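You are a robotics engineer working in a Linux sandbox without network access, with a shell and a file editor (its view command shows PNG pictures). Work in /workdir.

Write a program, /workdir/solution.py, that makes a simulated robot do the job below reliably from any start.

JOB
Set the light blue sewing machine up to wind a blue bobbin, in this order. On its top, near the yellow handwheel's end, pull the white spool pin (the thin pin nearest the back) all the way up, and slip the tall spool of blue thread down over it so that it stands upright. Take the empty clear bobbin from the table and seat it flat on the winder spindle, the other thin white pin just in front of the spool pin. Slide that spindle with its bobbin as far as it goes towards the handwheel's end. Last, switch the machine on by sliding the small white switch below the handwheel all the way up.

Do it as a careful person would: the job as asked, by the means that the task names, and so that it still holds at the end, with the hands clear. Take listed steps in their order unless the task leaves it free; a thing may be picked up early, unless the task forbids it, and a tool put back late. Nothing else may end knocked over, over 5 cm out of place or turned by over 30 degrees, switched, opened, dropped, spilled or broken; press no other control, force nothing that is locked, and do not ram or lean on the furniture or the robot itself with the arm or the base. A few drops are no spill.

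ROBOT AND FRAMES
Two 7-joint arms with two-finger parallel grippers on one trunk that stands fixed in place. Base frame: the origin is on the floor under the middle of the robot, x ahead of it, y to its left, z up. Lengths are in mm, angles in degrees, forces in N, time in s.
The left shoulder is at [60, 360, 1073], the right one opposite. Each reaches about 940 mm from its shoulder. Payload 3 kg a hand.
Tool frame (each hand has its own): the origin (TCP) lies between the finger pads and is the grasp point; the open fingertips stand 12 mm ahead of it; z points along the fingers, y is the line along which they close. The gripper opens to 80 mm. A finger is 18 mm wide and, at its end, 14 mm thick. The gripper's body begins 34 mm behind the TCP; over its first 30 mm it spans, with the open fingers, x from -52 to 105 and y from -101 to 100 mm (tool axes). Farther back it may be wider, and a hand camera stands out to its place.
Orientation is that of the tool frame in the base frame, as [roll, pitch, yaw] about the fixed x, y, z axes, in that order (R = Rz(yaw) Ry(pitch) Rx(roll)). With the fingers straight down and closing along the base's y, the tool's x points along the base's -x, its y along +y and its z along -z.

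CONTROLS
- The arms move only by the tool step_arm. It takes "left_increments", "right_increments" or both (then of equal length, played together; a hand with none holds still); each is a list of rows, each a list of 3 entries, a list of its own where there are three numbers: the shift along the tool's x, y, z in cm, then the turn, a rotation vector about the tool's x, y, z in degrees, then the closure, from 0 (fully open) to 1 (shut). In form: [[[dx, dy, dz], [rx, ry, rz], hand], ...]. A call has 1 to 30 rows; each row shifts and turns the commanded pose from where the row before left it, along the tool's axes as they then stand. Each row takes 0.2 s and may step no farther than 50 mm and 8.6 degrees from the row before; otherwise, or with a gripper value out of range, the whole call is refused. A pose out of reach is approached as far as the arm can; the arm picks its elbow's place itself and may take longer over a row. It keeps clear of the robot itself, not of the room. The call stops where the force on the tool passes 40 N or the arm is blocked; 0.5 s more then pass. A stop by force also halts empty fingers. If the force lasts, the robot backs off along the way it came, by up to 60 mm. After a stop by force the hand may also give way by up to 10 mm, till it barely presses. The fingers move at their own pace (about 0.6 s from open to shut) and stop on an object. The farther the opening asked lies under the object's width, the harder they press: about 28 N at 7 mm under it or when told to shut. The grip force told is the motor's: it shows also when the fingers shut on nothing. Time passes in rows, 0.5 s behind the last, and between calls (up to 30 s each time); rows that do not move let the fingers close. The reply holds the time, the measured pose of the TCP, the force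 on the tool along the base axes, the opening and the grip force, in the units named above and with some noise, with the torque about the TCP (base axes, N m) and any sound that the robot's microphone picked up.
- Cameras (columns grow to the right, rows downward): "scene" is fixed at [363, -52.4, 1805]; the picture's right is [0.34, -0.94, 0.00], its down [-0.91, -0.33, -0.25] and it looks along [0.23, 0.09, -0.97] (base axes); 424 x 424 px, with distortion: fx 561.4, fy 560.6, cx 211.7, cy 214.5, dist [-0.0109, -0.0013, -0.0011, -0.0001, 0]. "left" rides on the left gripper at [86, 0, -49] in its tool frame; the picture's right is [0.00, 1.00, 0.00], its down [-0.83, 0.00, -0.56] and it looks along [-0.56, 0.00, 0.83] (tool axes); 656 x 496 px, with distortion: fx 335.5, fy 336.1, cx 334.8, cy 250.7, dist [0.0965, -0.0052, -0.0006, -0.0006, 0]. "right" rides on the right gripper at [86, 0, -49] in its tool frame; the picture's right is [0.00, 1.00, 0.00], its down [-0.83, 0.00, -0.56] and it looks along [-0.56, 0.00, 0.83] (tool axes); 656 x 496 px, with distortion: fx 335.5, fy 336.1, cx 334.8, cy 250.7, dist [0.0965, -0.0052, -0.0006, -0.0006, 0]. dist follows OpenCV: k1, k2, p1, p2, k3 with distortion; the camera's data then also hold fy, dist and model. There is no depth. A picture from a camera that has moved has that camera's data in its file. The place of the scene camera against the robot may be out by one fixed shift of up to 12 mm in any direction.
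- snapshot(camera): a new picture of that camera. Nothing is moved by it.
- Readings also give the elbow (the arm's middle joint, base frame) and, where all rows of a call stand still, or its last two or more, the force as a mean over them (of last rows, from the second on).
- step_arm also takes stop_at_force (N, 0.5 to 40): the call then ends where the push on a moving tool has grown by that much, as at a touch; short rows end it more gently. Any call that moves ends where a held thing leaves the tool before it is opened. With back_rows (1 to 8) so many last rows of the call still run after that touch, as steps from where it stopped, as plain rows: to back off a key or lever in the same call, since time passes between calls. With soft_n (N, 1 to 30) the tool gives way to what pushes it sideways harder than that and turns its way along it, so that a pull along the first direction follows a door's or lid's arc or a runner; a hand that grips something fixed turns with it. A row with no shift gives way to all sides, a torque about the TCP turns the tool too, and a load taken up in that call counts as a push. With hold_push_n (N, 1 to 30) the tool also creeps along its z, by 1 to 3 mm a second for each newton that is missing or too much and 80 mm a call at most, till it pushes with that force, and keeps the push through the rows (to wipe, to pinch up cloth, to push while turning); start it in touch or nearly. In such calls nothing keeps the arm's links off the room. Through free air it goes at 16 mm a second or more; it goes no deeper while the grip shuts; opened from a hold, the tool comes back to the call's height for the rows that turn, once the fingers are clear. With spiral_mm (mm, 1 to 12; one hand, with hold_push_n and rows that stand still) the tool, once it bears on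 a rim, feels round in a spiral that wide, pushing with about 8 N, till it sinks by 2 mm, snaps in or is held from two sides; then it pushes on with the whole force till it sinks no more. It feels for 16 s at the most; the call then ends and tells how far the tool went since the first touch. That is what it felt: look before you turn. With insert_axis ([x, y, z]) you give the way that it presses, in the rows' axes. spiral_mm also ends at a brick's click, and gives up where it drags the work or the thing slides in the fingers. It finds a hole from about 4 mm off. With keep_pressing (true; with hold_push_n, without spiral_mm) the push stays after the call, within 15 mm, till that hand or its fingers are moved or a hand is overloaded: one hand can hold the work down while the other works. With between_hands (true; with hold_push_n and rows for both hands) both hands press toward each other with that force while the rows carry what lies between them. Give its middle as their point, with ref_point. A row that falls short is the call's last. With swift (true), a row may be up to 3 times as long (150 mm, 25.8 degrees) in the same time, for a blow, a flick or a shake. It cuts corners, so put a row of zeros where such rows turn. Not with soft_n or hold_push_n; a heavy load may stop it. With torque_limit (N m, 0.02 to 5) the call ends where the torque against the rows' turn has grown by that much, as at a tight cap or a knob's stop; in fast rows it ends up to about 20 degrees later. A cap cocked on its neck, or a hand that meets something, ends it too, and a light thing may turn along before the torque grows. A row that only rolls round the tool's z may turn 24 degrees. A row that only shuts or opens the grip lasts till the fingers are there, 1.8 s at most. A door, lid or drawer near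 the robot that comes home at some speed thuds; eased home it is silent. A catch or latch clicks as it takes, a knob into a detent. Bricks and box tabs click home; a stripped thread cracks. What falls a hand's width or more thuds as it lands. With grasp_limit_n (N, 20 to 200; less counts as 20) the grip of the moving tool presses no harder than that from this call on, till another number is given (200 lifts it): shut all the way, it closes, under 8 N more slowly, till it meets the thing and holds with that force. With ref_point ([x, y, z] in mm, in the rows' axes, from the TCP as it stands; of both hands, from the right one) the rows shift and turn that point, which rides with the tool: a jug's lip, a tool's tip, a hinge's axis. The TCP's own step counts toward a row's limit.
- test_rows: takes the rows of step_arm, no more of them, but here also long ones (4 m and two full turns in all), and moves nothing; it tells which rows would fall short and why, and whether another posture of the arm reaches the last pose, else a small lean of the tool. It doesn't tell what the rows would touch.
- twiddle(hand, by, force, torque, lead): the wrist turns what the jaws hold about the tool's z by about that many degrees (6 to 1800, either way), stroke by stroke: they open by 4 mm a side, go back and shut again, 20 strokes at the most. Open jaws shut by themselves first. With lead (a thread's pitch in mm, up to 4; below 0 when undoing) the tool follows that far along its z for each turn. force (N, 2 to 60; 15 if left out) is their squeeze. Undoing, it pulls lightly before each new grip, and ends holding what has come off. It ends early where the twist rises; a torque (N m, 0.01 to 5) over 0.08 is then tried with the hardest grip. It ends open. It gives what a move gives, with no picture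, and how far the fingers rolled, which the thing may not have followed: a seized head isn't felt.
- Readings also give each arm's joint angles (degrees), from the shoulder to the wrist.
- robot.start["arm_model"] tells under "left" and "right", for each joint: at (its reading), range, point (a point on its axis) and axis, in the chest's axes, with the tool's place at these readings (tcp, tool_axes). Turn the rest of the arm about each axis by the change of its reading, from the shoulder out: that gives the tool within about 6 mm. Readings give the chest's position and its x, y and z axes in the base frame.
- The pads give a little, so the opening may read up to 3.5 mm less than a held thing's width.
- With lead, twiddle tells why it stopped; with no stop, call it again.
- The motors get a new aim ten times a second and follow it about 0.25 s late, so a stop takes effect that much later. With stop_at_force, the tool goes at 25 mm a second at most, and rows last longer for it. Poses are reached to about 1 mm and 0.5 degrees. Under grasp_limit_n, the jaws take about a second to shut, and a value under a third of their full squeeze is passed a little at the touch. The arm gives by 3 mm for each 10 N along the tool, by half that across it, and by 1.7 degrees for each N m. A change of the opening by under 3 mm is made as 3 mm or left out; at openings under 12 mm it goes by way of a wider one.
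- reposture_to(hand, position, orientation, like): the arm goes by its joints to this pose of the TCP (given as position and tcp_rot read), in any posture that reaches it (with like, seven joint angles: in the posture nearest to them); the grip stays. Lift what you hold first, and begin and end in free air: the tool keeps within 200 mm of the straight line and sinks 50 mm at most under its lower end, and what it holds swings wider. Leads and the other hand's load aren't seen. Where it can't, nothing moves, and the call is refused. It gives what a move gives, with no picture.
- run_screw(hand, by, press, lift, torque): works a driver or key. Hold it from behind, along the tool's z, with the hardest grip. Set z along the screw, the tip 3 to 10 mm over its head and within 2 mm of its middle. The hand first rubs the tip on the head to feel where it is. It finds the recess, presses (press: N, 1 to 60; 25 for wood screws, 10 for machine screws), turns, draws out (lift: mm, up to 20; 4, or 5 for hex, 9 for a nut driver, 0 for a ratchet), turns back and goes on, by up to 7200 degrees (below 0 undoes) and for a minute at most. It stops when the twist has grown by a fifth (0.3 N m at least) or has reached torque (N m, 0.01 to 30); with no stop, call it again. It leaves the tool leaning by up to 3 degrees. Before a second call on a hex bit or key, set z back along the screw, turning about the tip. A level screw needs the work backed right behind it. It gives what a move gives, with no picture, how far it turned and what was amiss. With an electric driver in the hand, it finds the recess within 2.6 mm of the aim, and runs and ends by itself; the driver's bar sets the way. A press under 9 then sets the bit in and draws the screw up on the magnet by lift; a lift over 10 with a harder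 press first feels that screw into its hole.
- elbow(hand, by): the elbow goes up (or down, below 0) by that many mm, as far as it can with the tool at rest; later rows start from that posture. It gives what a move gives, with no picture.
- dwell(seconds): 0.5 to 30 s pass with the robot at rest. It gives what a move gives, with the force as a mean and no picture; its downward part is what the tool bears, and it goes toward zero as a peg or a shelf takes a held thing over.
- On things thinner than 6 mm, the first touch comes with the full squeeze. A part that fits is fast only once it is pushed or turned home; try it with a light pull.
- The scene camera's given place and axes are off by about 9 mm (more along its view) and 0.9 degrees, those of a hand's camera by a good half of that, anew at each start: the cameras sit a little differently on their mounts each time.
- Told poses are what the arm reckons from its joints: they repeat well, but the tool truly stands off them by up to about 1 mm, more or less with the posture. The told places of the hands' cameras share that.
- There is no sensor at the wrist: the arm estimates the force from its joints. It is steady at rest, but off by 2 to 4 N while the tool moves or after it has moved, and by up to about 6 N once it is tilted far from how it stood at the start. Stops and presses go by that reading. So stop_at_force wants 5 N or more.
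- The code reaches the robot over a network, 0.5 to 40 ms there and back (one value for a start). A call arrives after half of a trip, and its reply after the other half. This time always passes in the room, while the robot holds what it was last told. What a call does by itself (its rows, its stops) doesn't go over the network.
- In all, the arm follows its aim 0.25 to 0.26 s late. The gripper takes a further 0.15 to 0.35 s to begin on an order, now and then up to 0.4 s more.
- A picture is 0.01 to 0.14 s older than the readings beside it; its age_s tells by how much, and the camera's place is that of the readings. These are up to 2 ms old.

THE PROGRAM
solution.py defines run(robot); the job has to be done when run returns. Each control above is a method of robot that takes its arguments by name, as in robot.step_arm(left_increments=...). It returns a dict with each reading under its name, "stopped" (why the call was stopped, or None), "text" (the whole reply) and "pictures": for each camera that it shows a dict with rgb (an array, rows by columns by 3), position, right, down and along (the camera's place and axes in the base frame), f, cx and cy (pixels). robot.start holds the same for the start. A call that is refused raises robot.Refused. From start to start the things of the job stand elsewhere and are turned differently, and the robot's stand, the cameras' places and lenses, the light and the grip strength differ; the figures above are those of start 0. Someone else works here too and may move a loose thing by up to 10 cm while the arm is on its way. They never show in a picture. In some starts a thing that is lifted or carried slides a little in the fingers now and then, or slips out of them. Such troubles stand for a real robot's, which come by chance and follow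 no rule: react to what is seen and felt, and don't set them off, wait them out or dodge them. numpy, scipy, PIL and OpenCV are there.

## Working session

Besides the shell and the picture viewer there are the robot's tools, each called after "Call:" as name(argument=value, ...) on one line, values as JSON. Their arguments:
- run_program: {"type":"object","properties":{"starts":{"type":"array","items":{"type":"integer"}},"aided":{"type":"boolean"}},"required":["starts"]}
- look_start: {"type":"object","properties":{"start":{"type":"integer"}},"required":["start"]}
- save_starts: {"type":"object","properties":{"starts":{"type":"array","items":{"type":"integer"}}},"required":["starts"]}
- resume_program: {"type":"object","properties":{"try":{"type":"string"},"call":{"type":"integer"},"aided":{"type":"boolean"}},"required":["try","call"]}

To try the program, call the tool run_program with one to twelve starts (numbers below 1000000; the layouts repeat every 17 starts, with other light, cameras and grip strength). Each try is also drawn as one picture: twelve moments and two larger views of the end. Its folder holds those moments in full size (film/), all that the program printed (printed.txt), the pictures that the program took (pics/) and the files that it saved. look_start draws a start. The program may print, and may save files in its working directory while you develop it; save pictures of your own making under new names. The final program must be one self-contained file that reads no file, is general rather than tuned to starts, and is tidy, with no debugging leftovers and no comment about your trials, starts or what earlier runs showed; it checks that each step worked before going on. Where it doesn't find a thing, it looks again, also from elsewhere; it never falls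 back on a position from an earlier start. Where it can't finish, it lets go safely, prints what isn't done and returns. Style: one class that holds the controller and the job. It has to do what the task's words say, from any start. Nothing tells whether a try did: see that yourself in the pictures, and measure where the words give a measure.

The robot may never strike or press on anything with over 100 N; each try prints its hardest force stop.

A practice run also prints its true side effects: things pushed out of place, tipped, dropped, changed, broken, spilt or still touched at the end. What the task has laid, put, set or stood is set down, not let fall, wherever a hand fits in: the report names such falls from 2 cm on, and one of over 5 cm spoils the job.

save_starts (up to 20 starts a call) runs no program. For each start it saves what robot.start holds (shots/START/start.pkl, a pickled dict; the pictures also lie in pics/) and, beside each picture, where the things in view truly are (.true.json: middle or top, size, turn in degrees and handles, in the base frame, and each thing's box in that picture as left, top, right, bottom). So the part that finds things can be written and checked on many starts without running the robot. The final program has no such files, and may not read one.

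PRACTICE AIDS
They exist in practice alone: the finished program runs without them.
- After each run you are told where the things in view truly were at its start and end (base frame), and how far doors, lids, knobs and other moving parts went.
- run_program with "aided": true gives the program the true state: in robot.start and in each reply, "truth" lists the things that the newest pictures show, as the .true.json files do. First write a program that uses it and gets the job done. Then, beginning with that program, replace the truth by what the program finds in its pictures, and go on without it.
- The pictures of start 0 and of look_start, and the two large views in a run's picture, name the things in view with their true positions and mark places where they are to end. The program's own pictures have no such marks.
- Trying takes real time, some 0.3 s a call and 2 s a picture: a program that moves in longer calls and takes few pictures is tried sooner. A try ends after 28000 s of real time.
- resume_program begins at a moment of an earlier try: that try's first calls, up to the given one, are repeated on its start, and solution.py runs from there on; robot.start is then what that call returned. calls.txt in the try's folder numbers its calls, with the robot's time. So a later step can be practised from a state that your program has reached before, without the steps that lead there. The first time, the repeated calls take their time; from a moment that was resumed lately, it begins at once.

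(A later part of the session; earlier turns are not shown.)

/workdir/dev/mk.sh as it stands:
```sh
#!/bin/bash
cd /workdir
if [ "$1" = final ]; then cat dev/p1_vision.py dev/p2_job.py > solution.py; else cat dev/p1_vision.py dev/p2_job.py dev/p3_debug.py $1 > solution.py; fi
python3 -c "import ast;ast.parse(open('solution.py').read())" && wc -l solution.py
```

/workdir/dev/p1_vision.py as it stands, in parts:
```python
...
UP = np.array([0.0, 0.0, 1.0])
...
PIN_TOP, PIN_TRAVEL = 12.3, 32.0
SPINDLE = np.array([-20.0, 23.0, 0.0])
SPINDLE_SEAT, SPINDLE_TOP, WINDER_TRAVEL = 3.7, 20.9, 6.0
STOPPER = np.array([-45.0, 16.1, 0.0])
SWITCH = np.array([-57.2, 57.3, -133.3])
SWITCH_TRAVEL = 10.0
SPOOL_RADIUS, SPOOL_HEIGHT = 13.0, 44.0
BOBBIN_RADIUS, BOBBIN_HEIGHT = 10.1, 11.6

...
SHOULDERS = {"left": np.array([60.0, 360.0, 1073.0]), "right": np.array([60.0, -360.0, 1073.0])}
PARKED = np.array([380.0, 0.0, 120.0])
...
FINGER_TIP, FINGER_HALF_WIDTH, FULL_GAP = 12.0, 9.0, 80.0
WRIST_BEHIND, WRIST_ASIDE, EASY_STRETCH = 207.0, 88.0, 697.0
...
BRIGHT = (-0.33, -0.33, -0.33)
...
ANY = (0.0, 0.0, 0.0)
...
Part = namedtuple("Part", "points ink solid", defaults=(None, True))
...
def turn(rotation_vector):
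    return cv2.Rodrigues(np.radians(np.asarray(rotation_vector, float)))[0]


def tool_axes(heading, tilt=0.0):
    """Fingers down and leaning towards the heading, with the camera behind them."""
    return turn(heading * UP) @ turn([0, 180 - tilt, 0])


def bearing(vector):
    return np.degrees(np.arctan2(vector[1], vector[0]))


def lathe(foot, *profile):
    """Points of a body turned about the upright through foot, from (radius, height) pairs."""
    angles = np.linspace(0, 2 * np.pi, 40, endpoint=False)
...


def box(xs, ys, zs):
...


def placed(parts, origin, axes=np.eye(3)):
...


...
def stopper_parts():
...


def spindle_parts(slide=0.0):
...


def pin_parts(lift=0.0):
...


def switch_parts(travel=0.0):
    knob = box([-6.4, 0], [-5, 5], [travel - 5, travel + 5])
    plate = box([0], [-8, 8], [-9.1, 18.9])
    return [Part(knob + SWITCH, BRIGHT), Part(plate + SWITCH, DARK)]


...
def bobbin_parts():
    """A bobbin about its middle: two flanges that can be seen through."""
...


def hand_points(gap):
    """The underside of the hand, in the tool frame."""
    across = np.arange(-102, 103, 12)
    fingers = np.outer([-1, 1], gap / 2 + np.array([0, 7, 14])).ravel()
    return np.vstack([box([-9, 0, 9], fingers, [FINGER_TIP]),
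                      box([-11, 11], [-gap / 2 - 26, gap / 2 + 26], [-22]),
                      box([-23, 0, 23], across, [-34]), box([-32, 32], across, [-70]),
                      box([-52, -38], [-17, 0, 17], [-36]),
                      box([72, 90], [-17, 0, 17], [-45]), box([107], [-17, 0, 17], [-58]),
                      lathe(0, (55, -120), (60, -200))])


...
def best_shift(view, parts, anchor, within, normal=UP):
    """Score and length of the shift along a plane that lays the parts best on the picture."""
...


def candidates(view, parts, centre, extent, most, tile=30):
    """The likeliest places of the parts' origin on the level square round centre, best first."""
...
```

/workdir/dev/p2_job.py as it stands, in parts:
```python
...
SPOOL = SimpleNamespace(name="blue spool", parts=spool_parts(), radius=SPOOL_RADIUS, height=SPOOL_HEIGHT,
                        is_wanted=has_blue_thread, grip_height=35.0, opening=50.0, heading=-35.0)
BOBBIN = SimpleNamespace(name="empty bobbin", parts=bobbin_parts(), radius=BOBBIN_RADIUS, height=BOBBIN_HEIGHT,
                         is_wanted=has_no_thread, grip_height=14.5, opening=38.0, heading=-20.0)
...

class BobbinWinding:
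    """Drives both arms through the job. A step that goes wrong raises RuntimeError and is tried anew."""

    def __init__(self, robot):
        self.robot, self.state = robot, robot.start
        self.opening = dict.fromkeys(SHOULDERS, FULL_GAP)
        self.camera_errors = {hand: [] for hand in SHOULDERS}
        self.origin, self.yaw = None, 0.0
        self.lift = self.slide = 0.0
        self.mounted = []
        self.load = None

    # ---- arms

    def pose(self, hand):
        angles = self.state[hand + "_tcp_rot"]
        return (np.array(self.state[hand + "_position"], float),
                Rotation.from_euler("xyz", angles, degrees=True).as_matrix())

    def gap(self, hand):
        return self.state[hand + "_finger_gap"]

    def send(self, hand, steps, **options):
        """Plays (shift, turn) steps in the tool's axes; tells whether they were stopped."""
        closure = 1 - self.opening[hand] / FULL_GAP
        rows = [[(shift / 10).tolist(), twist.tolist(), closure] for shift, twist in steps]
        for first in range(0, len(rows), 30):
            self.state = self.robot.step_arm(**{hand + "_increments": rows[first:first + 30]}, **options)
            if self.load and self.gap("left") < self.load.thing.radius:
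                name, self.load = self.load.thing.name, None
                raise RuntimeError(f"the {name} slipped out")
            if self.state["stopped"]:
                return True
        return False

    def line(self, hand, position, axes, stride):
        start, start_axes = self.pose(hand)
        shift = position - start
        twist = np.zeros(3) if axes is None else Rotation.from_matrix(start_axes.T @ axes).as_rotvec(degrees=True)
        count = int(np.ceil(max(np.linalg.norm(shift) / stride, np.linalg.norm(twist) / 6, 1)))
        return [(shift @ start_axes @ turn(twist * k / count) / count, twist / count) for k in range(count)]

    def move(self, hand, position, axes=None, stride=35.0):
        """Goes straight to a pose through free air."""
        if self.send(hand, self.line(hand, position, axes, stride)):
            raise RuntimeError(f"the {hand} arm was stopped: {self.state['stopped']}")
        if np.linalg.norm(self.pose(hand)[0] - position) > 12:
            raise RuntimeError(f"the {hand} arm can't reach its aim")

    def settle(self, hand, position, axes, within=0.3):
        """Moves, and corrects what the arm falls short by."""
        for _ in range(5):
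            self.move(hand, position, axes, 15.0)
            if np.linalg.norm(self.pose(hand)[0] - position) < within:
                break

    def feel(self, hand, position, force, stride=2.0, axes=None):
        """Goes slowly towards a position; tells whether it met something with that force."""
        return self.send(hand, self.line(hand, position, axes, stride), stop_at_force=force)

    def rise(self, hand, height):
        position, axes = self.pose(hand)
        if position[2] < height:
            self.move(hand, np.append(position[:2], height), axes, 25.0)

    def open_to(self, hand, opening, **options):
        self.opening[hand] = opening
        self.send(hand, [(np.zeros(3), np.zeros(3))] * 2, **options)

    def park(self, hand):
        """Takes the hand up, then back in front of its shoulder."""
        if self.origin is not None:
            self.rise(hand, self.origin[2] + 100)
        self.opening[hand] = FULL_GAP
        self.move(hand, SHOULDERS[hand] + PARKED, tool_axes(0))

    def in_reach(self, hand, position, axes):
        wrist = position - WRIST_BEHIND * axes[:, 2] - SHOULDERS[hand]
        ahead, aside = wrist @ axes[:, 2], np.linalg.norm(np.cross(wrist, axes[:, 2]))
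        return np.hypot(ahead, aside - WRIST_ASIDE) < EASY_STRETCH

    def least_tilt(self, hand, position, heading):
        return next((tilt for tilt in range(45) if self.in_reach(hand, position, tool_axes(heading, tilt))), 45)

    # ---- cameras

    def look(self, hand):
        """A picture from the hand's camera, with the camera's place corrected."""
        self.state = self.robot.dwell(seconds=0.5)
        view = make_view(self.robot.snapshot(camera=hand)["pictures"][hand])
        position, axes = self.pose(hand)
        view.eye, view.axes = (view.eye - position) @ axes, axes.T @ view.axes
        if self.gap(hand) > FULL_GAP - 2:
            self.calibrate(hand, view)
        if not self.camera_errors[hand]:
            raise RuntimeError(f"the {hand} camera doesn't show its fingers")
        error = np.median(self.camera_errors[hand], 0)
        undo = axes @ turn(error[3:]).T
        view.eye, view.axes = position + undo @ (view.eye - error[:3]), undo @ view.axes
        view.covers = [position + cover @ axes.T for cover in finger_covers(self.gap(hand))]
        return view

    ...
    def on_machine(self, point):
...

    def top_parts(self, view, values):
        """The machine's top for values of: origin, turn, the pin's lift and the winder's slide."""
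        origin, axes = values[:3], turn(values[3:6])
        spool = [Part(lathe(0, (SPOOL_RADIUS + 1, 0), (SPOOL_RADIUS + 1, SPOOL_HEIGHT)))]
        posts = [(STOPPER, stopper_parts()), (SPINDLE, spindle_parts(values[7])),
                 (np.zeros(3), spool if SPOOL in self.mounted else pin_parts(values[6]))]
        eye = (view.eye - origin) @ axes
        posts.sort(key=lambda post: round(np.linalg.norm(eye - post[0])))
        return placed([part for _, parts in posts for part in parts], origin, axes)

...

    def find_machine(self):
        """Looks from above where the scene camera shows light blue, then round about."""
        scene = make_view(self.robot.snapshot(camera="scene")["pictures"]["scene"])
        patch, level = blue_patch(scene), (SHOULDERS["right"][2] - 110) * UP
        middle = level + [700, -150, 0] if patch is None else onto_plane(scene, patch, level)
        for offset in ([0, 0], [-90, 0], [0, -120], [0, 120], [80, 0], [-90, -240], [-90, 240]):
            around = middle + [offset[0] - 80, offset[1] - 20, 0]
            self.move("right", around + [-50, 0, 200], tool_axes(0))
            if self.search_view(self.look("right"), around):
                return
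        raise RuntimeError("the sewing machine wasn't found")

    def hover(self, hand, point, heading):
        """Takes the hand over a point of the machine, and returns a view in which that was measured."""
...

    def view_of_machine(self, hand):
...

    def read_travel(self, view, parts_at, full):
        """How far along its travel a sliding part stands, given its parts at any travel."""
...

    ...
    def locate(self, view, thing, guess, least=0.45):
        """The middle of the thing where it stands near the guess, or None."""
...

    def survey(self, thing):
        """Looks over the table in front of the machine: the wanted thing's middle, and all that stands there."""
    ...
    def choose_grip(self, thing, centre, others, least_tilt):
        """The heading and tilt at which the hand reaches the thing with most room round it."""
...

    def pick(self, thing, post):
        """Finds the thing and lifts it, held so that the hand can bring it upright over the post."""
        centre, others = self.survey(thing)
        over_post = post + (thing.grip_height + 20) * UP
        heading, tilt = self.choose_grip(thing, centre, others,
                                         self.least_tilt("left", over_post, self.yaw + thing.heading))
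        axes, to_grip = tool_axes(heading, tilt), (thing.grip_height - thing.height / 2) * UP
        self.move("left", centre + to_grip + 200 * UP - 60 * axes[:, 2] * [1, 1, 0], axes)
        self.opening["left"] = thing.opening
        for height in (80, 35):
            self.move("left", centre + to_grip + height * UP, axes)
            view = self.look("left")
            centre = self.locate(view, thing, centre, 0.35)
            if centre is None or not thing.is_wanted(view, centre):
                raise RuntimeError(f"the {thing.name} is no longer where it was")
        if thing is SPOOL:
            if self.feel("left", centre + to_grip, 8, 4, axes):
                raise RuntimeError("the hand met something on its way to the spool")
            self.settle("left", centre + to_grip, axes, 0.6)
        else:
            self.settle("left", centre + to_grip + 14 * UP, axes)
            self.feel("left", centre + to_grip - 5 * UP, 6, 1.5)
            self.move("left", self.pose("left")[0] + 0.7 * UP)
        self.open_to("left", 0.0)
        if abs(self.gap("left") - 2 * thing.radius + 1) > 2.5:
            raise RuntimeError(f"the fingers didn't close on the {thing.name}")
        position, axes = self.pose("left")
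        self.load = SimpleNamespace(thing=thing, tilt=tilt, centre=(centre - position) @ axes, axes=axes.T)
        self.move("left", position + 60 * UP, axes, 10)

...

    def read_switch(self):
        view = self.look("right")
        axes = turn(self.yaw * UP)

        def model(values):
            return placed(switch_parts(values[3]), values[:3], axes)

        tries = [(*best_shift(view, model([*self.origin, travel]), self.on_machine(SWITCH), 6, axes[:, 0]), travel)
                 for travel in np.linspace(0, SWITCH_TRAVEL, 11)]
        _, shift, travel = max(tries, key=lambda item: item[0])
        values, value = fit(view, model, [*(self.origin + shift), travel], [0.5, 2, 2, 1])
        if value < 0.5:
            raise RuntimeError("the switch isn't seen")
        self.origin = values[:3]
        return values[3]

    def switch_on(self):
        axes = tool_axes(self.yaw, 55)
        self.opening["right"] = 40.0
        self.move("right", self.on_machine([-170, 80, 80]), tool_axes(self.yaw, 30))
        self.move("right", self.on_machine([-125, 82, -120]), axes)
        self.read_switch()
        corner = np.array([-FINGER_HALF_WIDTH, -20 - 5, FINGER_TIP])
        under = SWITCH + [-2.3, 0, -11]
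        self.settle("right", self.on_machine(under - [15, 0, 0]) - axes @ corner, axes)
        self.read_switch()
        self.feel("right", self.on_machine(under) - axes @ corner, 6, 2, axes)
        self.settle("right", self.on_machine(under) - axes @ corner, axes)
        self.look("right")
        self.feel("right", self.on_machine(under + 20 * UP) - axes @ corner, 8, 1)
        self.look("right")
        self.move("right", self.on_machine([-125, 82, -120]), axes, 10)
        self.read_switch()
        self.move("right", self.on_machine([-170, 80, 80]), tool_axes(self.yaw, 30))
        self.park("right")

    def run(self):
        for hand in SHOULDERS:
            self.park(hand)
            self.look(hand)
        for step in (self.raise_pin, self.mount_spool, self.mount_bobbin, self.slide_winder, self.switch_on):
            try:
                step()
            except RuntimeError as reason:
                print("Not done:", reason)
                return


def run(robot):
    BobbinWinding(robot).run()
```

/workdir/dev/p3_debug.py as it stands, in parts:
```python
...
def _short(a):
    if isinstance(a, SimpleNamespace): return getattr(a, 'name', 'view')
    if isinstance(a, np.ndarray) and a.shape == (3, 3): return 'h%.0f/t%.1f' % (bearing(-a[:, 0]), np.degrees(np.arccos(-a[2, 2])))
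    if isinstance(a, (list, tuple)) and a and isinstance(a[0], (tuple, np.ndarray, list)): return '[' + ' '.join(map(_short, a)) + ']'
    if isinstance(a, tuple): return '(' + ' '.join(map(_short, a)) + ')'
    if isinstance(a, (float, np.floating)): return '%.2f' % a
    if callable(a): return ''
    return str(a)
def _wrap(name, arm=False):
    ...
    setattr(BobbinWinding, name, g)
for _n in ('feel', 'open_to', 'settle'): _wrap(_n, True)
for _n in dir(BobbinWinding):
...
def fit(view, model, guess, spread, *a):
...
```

View /workdir/dev/a.png

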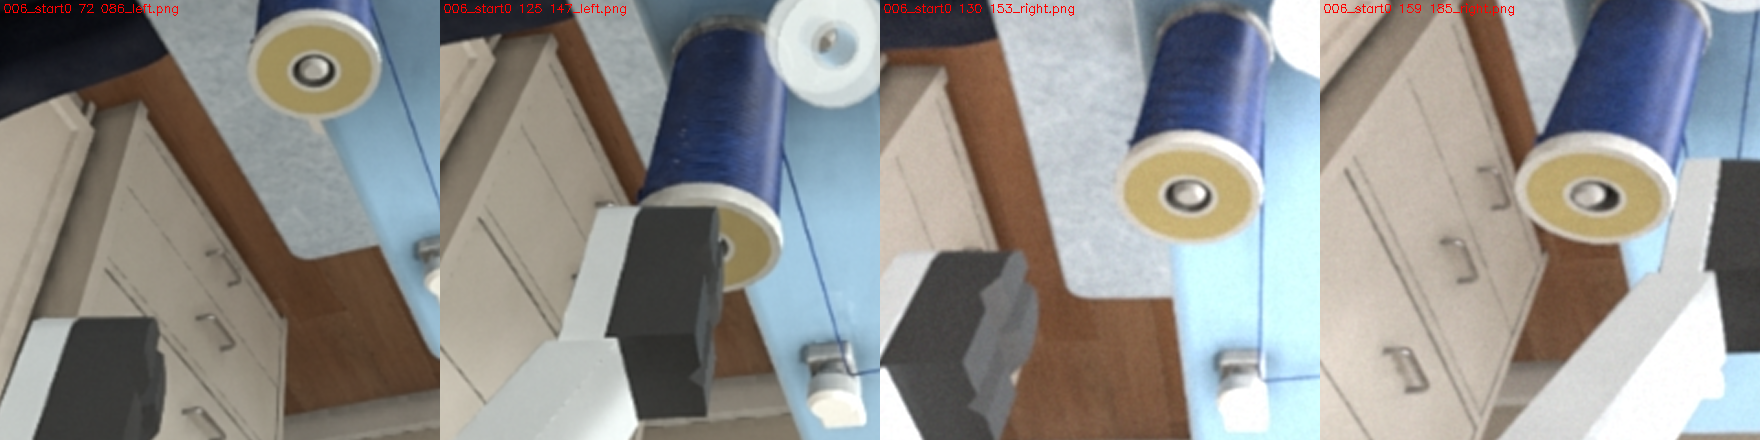

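```bash
cd /workdir && python3 - <<'EOF'
s=open('dev/p1_vision.py').read()
s=s.replace('''def switch_parts(''','''def pin_tip_parts(lift):
    """The pin's tip as it shows in the spool's dark hole."""
    return [Part(lathe(0, (2.7, PIN_TOP + lift - 1), (1.7, PIN_TOP + lift)), BRIGHT)]


def switch_parts(''')
s=s.replace('''def hand_points(''','''def loaded_spindle_parts(slide=0.0, raised=0.0):
    """The spindle's tip, and the bobbin on it, raised by so much off its seat."""
    seat = SPINDLE + [-slide, 0, SPINDLE_SEAT]
    top = SPINDLE_TOP - SPINDLE_SEAT
    return ([Part(lathe(seat, (2.7, BOBBIN_HEIGHT + 1), (2.7, top - 1), (1.7, top)), ANY, False)]
            + placed(bobbin_parts(), seat + (BOBBIN_HEIGHT / 2 + raised) * UP))


def hand_points(''')
s=s.replace("BOBBIN_RADIUS, BOBBIN_HEIGHT = 10.1, 11.6","BOBBIN_RADIUS, BOBBIN_HEIGHT = 10.05, 11.6")
open('dev/p1_vision.py','w').write(s)
j=open('dev/p2_job.py').read()
head=j[:j.index('class BobbinWinding')]
body='''class BobbinWinding:
    """Drives both arms through the job. A step that goes wrong raises RuntimeError and is tried anew."""

    def __init__(self, robot):
        self.robot, self.state = robot, robot.start
        self.aims = {hand: self.pose(hand)[0] for hand in SHOULDERS}
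        self.opening = dict.fromkeys(SHOULDERS, FULL_GAP)
        self.camera_errors = {hand: [] for hand in SHOULDERS}
        self.origin, self.yaw = None, 0.0
        self.lift = self.slide = 0.0
        self.spool_on = self.bobbin_on = False
        self.load = None

    # ---- arms

    def pose(self, hand):
        angles = self.state[hand + "_tcp_rot"]
        return (np.array(self.state[hand + "_position"], float),
                Rotation.from_euler("xyz", angles, degrees=True).as_matrix())

    def gap(self, hand):
        return self.state[hand + "_finger_gap"]

    def drive(self, hand, position, axes, stride, **options):
        """Goes straight towards a pose in rows of at most stride; tells whether the arm was stopped."""
        start, start_axes = self.aims[hand], self.pose(hand)[1]
        shift, length = position - start, np.linalg.norm(position - start)
        twist = np.zeros(3) if axes is None else Rotation.from_matrix(start_axes.T @ axes).as_rotvec(degrees=True)
        count = int(np.ceil(max(length / stride, np.linalg.norm(twist) / 6, 1)))
        rows = [[(shift @ start_axes @ turn(twist * k / count) / count / 10).tolist(), (twist / count).tolist(),
                 1 - self.opening[hand] / FULL_GAP] for k in range(count)]
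        for first in range(0, count, 30):
            self.state = self.robot.step_arm(**{hand + "_increments": rows[first:first + 30]}, **options)
            if self.state["stopped"]:
                break

        # The arm lands with some scatter, so a short move corrects the aim only in part.
        reached = self.pose(hand)[0]
        if self.state["stopped"]:
            position = start + shift * ((reached - start) @ shift) / max(length ** 2, 1e-6)
        rough = length > 25 or np.linalg.norm(reached - position) > 4
        self.aims[hand] = position + (reached - position) * (1 if rough else 0.3)
        if self.load and self.gap("left") < self.load.thing.radius:
            name, self.load = self.load.thing.name, None
            raise RuntimeError(f"the {name} slipped out")
        return bool(self.state["stopped"])

    def move(self, hand, position, axes=None, stride=35.0):
        """Goes to a pose through free air."""
        if self.drive(hand, position, axes, stride):
            raise RuntimeError(f"the {hand} arm was stopped: {self.state['stopped']}")
        if np.linalg.norm(self.pose(hand)[0] - position) > 12:
            raise RuntimeError(f"the {hand} arm can't reach its aim")

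    def settle(self, hand, position, axes):
        """Moves, and makes up for what the arm falls short by."""
        for _ in range(3):
            self.move(hand, position, axes, 15.0)
            if np.linalg.norm(self.pose(hand)[0] - position) < 0.5:
                break

    def feel(self, hand, position, force, stride=2.0, axes=None):
        """Goes slowly towards a position; tells whether it met something with that force."""
        return self.drive(hand, position, axes, stride, stop_at_force=force)

    def shift(self, hand, offset, stride=10.0):
        self.move(hand, self.aims[hand] + offset, None, stride)

    def rise(self, hand, height):
        if self.aims[hand][2] < height - 3:
            self.shift(hand, (height - self.aims[hand][2]) * UP, 25.0)

    def open_to(self, hand, opening):
        self.opening[hand] = opening
        self.shift(hand, np.zeros(3))

    def park(self, hand):
        """Takes the hand up, then back in front of its shoulder."""
        if self.origin is not None:
            self.rise(hand, self.origin[2] + 110)
        if not (hand == "left" and self.load):
            self.opening[hand] = FULL_GAP
        self.move(hand, SHOULDERS[hand] + PARKED, tool_axes(0))

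    def least_tilt(self, hand, position, heading):
        """How far the fingers must lean towards the heading to reach the position with ease."""
        for tilt in range(45):
            along = tool_axes(heading, tilt)[:, 2]
            wrist = position - WRIST_BEHIND * along - SHOULDERS[hand]
            if np.hypot(wrist @ along, np.linalg.norm(np.cross(wrist, along)) - WRIST_ASIDE) < EASY_STRETCH:
                break
        return tilt

''' + j[j.index('    # ---- cameras'):j.index('    def top_parts')] + '''    def winder_parts(self, slide):
        return loaded_spindle_parts(slide) if self.bobbin_on else spindle_parts(slide)

    def top_parts(self, view, values, slide):
        """The machine's top for the values of its origin and its turn, the nearest post first."""
        origin, axes = values[:3], turn(values[3:])
        spool = [Part(lathe(0, (SPOOL_RADIUS + 1, 0), (SPOOL_RADIUS + 1, SPOOL_HEIGHT)))]
        posts = [(STOPPER, stopper_parts()), (SPINDLE, self.winder_parts(slide)),
                 (np.zeros(3), spool if self.spool_on else pin_parts(self.lift))]
        posts.sort(key=lambda post: np.linalg.norm(view.eye - self.on_machine(post[0])))
        return placed([part for _, parts in posts for part in parts], origin, axes)

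    def measure_machine(self, view, within=6.0):
        """Corrects the machine's place from a view; tells whether it was seen near the old one."""
        guess = np.array([*self.origin, 0, 0, self.yaw])
        tries = [(*best_shift(view, self.top_parts(view, guess, slide), self.on_machine(SPINDLE), within), slide)
                 for slide in (0.0, WINDER_TRAVEL)]
        _, shift, slide = max(tries, key=lambda item: item[0])
        guess[:3] += shift
        values, value = fit(view, lambda v: self.top_parts(view, v, slide), guess,
                            [3, 3, 2, 0.3, 0.3, 1], (8, 5, 3, 2, 1.5))
        if value > 0.45:
            self.origin, self.yaw, self.slide = values[:3], values[5], slide
        return value > 0.45

    def search_view(self, view, around):
        """Seeks the spool pin and the stopper at their distance from each other."""
        pins = candidates(view, pin_parts(self.lift), around, 180, 5)
        stoppers = candidates(view, placed(stopper_parts(), -STOPPER), around, 180, 8)
        best = (0.55, None)
        for pin, stopper in product(pins, stoppers):
            scale = np.linalg.norm(STOPPER) / max(np.linalg.norm(stopper - pin), 1)
            if 0.7 < scale < 1.3:
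                yaw = (bearing(stopper - pin) - bearing(STOPPER) + 180) % 360 - 180
                parts = stopper_parts() + spindle_parts() + pin_parts(self.lift)
                values, value = fit(view, lambda v: placed(parts, v[:3], turn(v[3] * UP)),
                                    [*(view.eye + (pin - view.eye) * scale), yaw], [20, 20, 20, 10], (8, 5, 3, 2, 1.5))
                best = max(best, (value, values), key=lambda item: item[0])
        if best[1] is not None:
            self.origin, self.yaw = best[1][:3], best[1][3]
        return best[1] is not None

''' + j[j.index('    def find_machine'):j.index('    def pick(')] + '''    def fetch(self, thing, post_top):
        """Finds the thing and lifts it, held so that the hand can bring it upright over the post."""
        centre, others = self.survey(thing)
        over_post = self.on_machine(post_top) + (thing.grip_height + 20) * UP
        tilt = self.least_tilt("left", over_post, self.yaw + thing.heading)
        heading, tilt = self.choose_grip(thing, centre, others, tilt)
        self.move("left", np.append(centre[:2], self.origin[2] + 30), tool_axes(heading, tilt))
        self.grasp(thing, centre, heading, tilt)

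    def grasp(self, thing, centre, heading, tilt):
        """Comes down on an upright thing, watching that it stays there, and lifts it."""
        axes, to_grip = tool_axes(heading, tilt), (thing.grip_height - thing.height / 2) * UP
        self.opening["left"] = thing.opening
        for height in (80, 35):
            self.move("left", centre + to_grip + height * UP, axes)
            view = self.look("left")
            centre = self.locate(view, thing, centre, 0.35)
            if centre is None or not thing.is_wanted(view, centre):
                raise RuntimeError(f"the {thing.name} is no longer where it was")
        self.feel("left", centre + to_grip + 8 * UP, 8, 4, axes)
        if thing is SPOOL:
            self.feel("left", centre + to_grip, 8, 2, axes)
        else:
            self.feel("left", centre + to_grip - 5 * UP, 6, 1.5, axes)
            self.shift("left", 0.8 * UP)
        if self.pose("left")[0][2] > (centre + to_grip)[2] + 3.5:
            raise RuntimeError(f"the hand met something on its way to the {thing.name}")
        self.open_to("left", 0.0)
        if abs(self.gap("left") - 2 * thing.radius + 1) > 2.5:
            raise RuntimeError(f"the fingers didn't close on the {thing.name}")
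        position, axes = self.pose("left")
        self.load = SimpleNamespace(thing=thing, tilt=tilt, centre=(centre - position) @ axes, axes=axes.T)
        self.shift("left", 60 * UP)

    def load_foot(self):
        """The middle of the held thing's lower end, in the tool frame."""
        return self.load.centre - self.load.axes[:, 2] * self.load.thing.height / 2

    def load_place(self):
        position, axes = self.pose("left")
        return position + axes @ self.load_foot()

    def measure_load(self, view):
        """Corrects how the held thing lies in the hand."""
        position, axes = self.pose("left")
        load, covers = self.load, view.covers
        view.covers = covers if load.thing is SPOOL else []

        def model(values):
            return placed(load.thing.parts, position + axes @ values[:3], axes @ turn(values[3:]) @ load.axes)

        values, value = fit(view, model, [*load.centre, 0, 0, 0], [2, 2, 2, 2, 3, 2], (8, 5, 3, 2, 1.5))
        if value < 0.4:
            raise RuntimeError(f"the {load.thing.name} isn't seen in the hand")
        view.covers = covers + [np.vstack([part.points for part in model(values)])]
        load.centre, load.axes = values[:3], turn(values[3:]) @ load.axes

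    def upright_pose(self, foot):
        """The pose of the hand that holds its load upright with the lower end at foot."""
        axes = tool_axes(self.yaw + self.load.thing.heading, self.load.tilt)
        axes = turn(np.degrees(np.cross(axes @ self.load.axes[:, 2], UP))) @ axes
        return foot - axes @ self.load_foot(), axes

    def lower(self, foot, force, stride):
        position, axes = self.upright_pose(foot)
        return self.feel("left", position, force, stride, axes)

    def line_up(self, post_top):
        """Brings the load's hole over the top of a post, both seen in the same pictures."""
        position, axes = self.upright_pose(self.on_machine(post_top) + 30 * UP)
        self.rise("left", self.origin[2] + 110)
        self.move("left", np.append(position[:2], max(position[2], self.origin[2] + 110)), axes)
        for height in (20, 5, 5, 5, 5):
            self.settle("left", *self.upright_pose(self.on_machine(post_top) + height * UP))
            view = self.look("left")
            self.measure_load(view)
            if not self.measure_machine(view):
                raise RuntimeError("the machine's top isn't seen where it was")
            if np.linalg.norm(self.load_place() - self.on_machine(post_top) - 5 * UP) < 1:
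                break
        return view

    def let_go(self, opening):
        self.load = None
        self.open_to("left", opening)
        self.shift("left", 45 * UP, 8)

    # ---- the steps of the job

    def raise_pin(self):
        if self.origin is None:
            self.find_machine()
        self.lift = self.read_travel(self.hover("right", [10, 10, 80], 0), pin_parts, PIN_TRAVEL)
        self.opening["right"] = 20.0
        axes = tool_axes(self.yaw - 15)
        self.move("right", self.on_machine([0, 0, 75]), axes)
        self.settle("right", self.on_machine((self.lift + 32) * UP), axes)
        self.view_of_machine("right")
        self.feel("right", self.on_machine((self.lift + 14.5) * UP), 8, 3, axes)
        self.open_to("right", 0.0)
        if not 2.5 < self.gap("right") < 6.5:
            raise RuntimeError("the fingers didn't close on the spool pin")
        top = self.pose("right")[0] + (PIN_TRAVEL - self.lift) * UP
        if self.lift < PIN_TRAVEL - 4:
            self.feel("right", top - 3 * UP, 12, 3)
        self.feel("right", top + 3 * UP, 6, 0.5)
        self.open_to("right", 20.0)
        self.shift("right", 25 * UP)
        self.lift = PIN_TRAVEL
        self.lift = self.read_travel(self.hover("right", [10, 10, 80], 0), pin_parts, PIN_TRAVEL)
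        if self.lift < PIN_TRAVEL - 1:
            raise RuntimeError("the spool pin isn't all the way up")
        self.park("right")

    def mount_spool(self):
        top = (PIN_TOP + PIN_TRAVEL) * UP
        if self.lift < PIN_TRAVEL - 2:
            self.park("left")
            self.raise_pin()
        if not self.load:
            self.fetch(SPOOL, top)
        self.line_up(top)
        for height in (46, 38, 26, 14, 3, -1.5):
            self.lower(self.on_machine(height * UP), 6, 1.5)
            if self.load_place()[2] > self.origin[2] + max(height, 0) + 2.5:
                self.lift = 0.0
                raise RuntimeError("the spool doesn't go down over the pin")
        tilt = self.load.tilt
        self.let_go(40)
        self.spool_on = True
        view = self.hover("left", [0, 0, 110], -20)
        centre = self.locate(view, SPOOL, self.on_machine(SPOOL_HEIGHT / 2 * UP))
        if centre is None or np.linalg.norm((centre - self.origin)[:2]) > 3:
            self.spool_on, self.lift = False, 0.0
            raise RuntimeError("the spool doesn't stand on the pin")
        self.lift = self.read_travel(view, pin_tip_parts, PIN_TRAVEL)
        if self.lift < PIN_TRAVEL - 2:
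            self.grasp(SPOOL, centre, self.yaw + SPOOL.heading, tilt)
            self.spool_on = False
            raise RuntimeError("the spool pushed the pin down")

    def enter_spindle(self):
        """Taps the bobbin on the spindle's tip, each time where the hole is likeliest, till it goes on."""
        tip = self.on_machine(SPINDLE + SPINDLE_TOP * UP)
        offsets = box(np.linspace(-2, 2, 41), np.linspace(-1.2, 1.2, 25), [0])
        chances = np.exp(-0.5 * np.sum((offsets[:, :2] / [0.6, 0.35]) ** 2, 1))
        spots = tip + offsets @ turn((self.yaw + BOBBIN.heading) * UP).T
        for _ in range(8):
            spot = spots[np.argmax(chances)]
            self.move("left", *self.upright_pose(spot + 2.5 * UP))
            self.lower(spot - 4 * UP, 8, 0.8)
            foot = self.load_place()
            if foot[2] < tip[2] - 2.5:
                return
            chances *= 1 - 0.85 * np.exp(-(np.linalg.norm((spots - foot)[:, :2], axis=1) / 0.5) ** 4)
        raise RuntimeError("the bobbin doesn't go onto the spindle")

    def mount_bobbin(self):
        top = SPINDLE + SPINDLE_TOP * UP
        if not self.load:
            self.fetch(BOBBIN, top)
        self.line_up(top)
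        self.enter_spindle()
        seat = self.origin[2] + SPINDLE_SEAT
        for height in (7, -2):
            self.lower(np.append(self.load_place()[:2], seat + height), 8, 1)
        self.measure_load(self.look("left"))
        if self.load_place()[2] > seat + 2:
            raise RuntimeError("the bobbin doesn't go down the spindle")
        self.let_go(26)
        self.bobbin_on = True
        view = self.hover("left", SPINDLE + [0, 15, 75], -10)
        raised = self.read_travel(view, lambda raised: loaded_spindle_parts(0.0, raised), SPINDLE_TOP)
        if raised > 1.5:
            raise RuntimeError("the bobbin isn't seated")
        self.park("left")

    def slide_winder(self):
        self.hover("right", SPINDLE + [10, 10, 80], 0)
        self.opening["right"] = 9.0
        axes = tool_axes(self.yaw - 49)
        self.move("right", self.on_machine(SPINDLE + 75 * UP), axes)
        self.settle("right", self.on_machine(SPINDLE + [-self.slide, 0, 50]), axes)
        self.view_of_machine("right")
        touch = self.on_machine(SPINDLE + [-self.slide, 0, SPINDLE_SEAT + BOBBIN_HEIGHT + FINGER_TIP])
        self.settle("right", touch + 9 * UP, axes)
        self.feel("right", touch - 4 * UP, 6, 1)
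        if abs(self.pose("right")[0][2] - touch[2]) > 2.5:
            raise RuntimeError("the fingers don't find the bobbin on its seat")
        self.shift("right", 0.9 * UP)
        self.open_to("right", 0.0)
        if not 2.5 < self.gap("right") < 6.5:
            raise RuntimeError("the fingers didn't close on the spindle")
        self.feel("right", self.pose("right")[0] - turn(self.yaw * UP) @ [WINDER_TRAVEL + 3, 0, 0], 7, 0.5)
        self.open_to("right", 14.0)
        self.shift("right", 45 * UP, 8)
        view = self.hover("right", SPINDLE + [0, 20, 75], 0)
        if self.read_travel(view, loaded_spindle_parts, WINDER_TRAVEL) < WINDER_TRAVEL - 0.6:
            raise RuntimeError("the spindle isn't all the way over")

''' + j[j.index('    def read_switch'):j.index('    def switch_on')] + '''    def switch_on(self):
        """Pushes the knob up with the edge of one fingertip, which keeps the hand beside the handwheel."""
        axes = tool_axes(self.yaw, 55)
        self.opening["right"] = 40.0
        edge = axes @ [-FINGER_HALF_WIDTH, -self.opening["right"] / 2 - 5, FINGER_TIP]
        under = SWITCH + [-2.3, 0, -11]
        self.rise("right", self.origin[2] + 75)
        self.move("right", self.on_machine([-170, 80, 80]), tool_axes(self.yaw, 30))
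        self.move("right", self.on_machine([-125, 82, -120]), axes)
        self.read_switch()
        self.settle("right", self.on_machine(under - [15, 0, 0]) - edge, axes)
        self.read_switch()
        self.feel("right", self.on_machine(under) - edge, 6, 2, axes)
        self.feel("right", self.aims["right"] + (SWITCH_TRAVEL + 10) * UP, 8, 1)
        self.shift("right", -2 * UP)
        self.move("right", self.on_machine([-125, 82, -120]), axes, 10)
        travel = self.read_switch()
        self.move("right", self.on_machine([-170, 80, 80]), tool_axes(self.yaw, 30))
        if travel < SWITCH_TRAVEL - 0.7:
            raise RuntimeError("the switch isn't all the way up")
        self.park("right")

    # ---- the whole job

    def start_up(self):
        for hand in SHOULDERS:
            self.park(hand)
            self.look(hand)

    def withdraw(self):
        """Takes both hands clear of the work; only a carried thing stays in the fingers."""
        for hand in SHOULDERS:
            if self.opening[hand] == 0 and not (hand == "left" and self.load):
                self.open_to(hand, self.gap(hand) + 8)
            position, axes = self.pose(hand)
            if hand == "right" and self.origin is not None and position[2] < self.origin[2]:
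                self.shift(hand, -70 * axes[:, 2])
            if np.linalg.norm(position - SHOULDERS[hand] - PARKED) > 20:
                self.park(hand)

    def attempt(self, step):
        for _ in range(6):
            try:
                step()
                return True
            except RuntimeError as reason:
                print("Setback:", reason)
                self.withdraw()
        return False

    def run(self):
        steps = [(self.start_up, "the cameras aren't checked"),
                 (self.raise_pin, "the spool pin isn't up"),
                 (self.mount_spool, "the spool isn't on its pin"),
                 (self.mount_bobbin, "the bobbin isn't on the spindle"),
                 (self.slide_winder, "the spindle isn't slid over"),
                 (self.switch_on, "the machine isn't switched on")]
        for index, (step, _) in enumerate(steps):
            if not self.attempt(step):
                print("Not done:", "; ".join(missing for _, missing in steps[index:]))
                return
        print("The machine is set up to wind the bobbin.")


def run(robot):
    BobbinWinding(robot).run()
'''
open('dev/p2_job.py','w').write(head+body)
d=open('dev/p3_debug.py').read()
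d=d.replace("for _n in ('feel', 'open_to', 'settle'): _wrap(_n, True)","""for _n in ('feel', 'open_to'): _wrap(_n, True)
_lower = BobbinWinding.lower
def lower(self, foot, *a):
    r = _lower(self, foot, *a)
    post = self.on_machine(SPINDLE if self.load.thing is BOBBIN else np.zeros(3))
    print('      foot', self.load.thing.name, (self.load_place() - post) @ turn(self.load.thing.heading * UP))
    return r
BobbinWinding.lower = lower""")
d=d.replace("if isinstance(a, (list, tuple)) and a and","if isinstance(a, list) and a and isinstance(a[0], tuple): return '%d others' % len(a)\n    if isinstance(a, (list, tuple)) and a and")
open('dev/p3_debug.py','w').write(d)
EOF
cat > dev/sum.sh <<'EOF'
#!/bin/bash
# one-line-per-event summary of the runs with this number
for r in /workdir/runs/$1_*; do echo "== $(basename $r)"; grep -E "Setback|Not done|EVENT.* (stopped|thud)|Traceback|Error|choose_grip|foot empty|read_travel view|read_switch  |set up" $r/printed.txt | sed -E 's/ +/ /g; s/^ ?[0-9]+ [0-9.]+ //; s/read_travel view/trav/; s/read_switch/sw/; s/choose_grip/grip/; s/foot empty bobbin/f/' | cut -c1-170 | tr '\n' '|' ; echo; done
EOF
chmod +x dev/sum.sh; dev/mk.sh
```

```text
998 solution.py
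```

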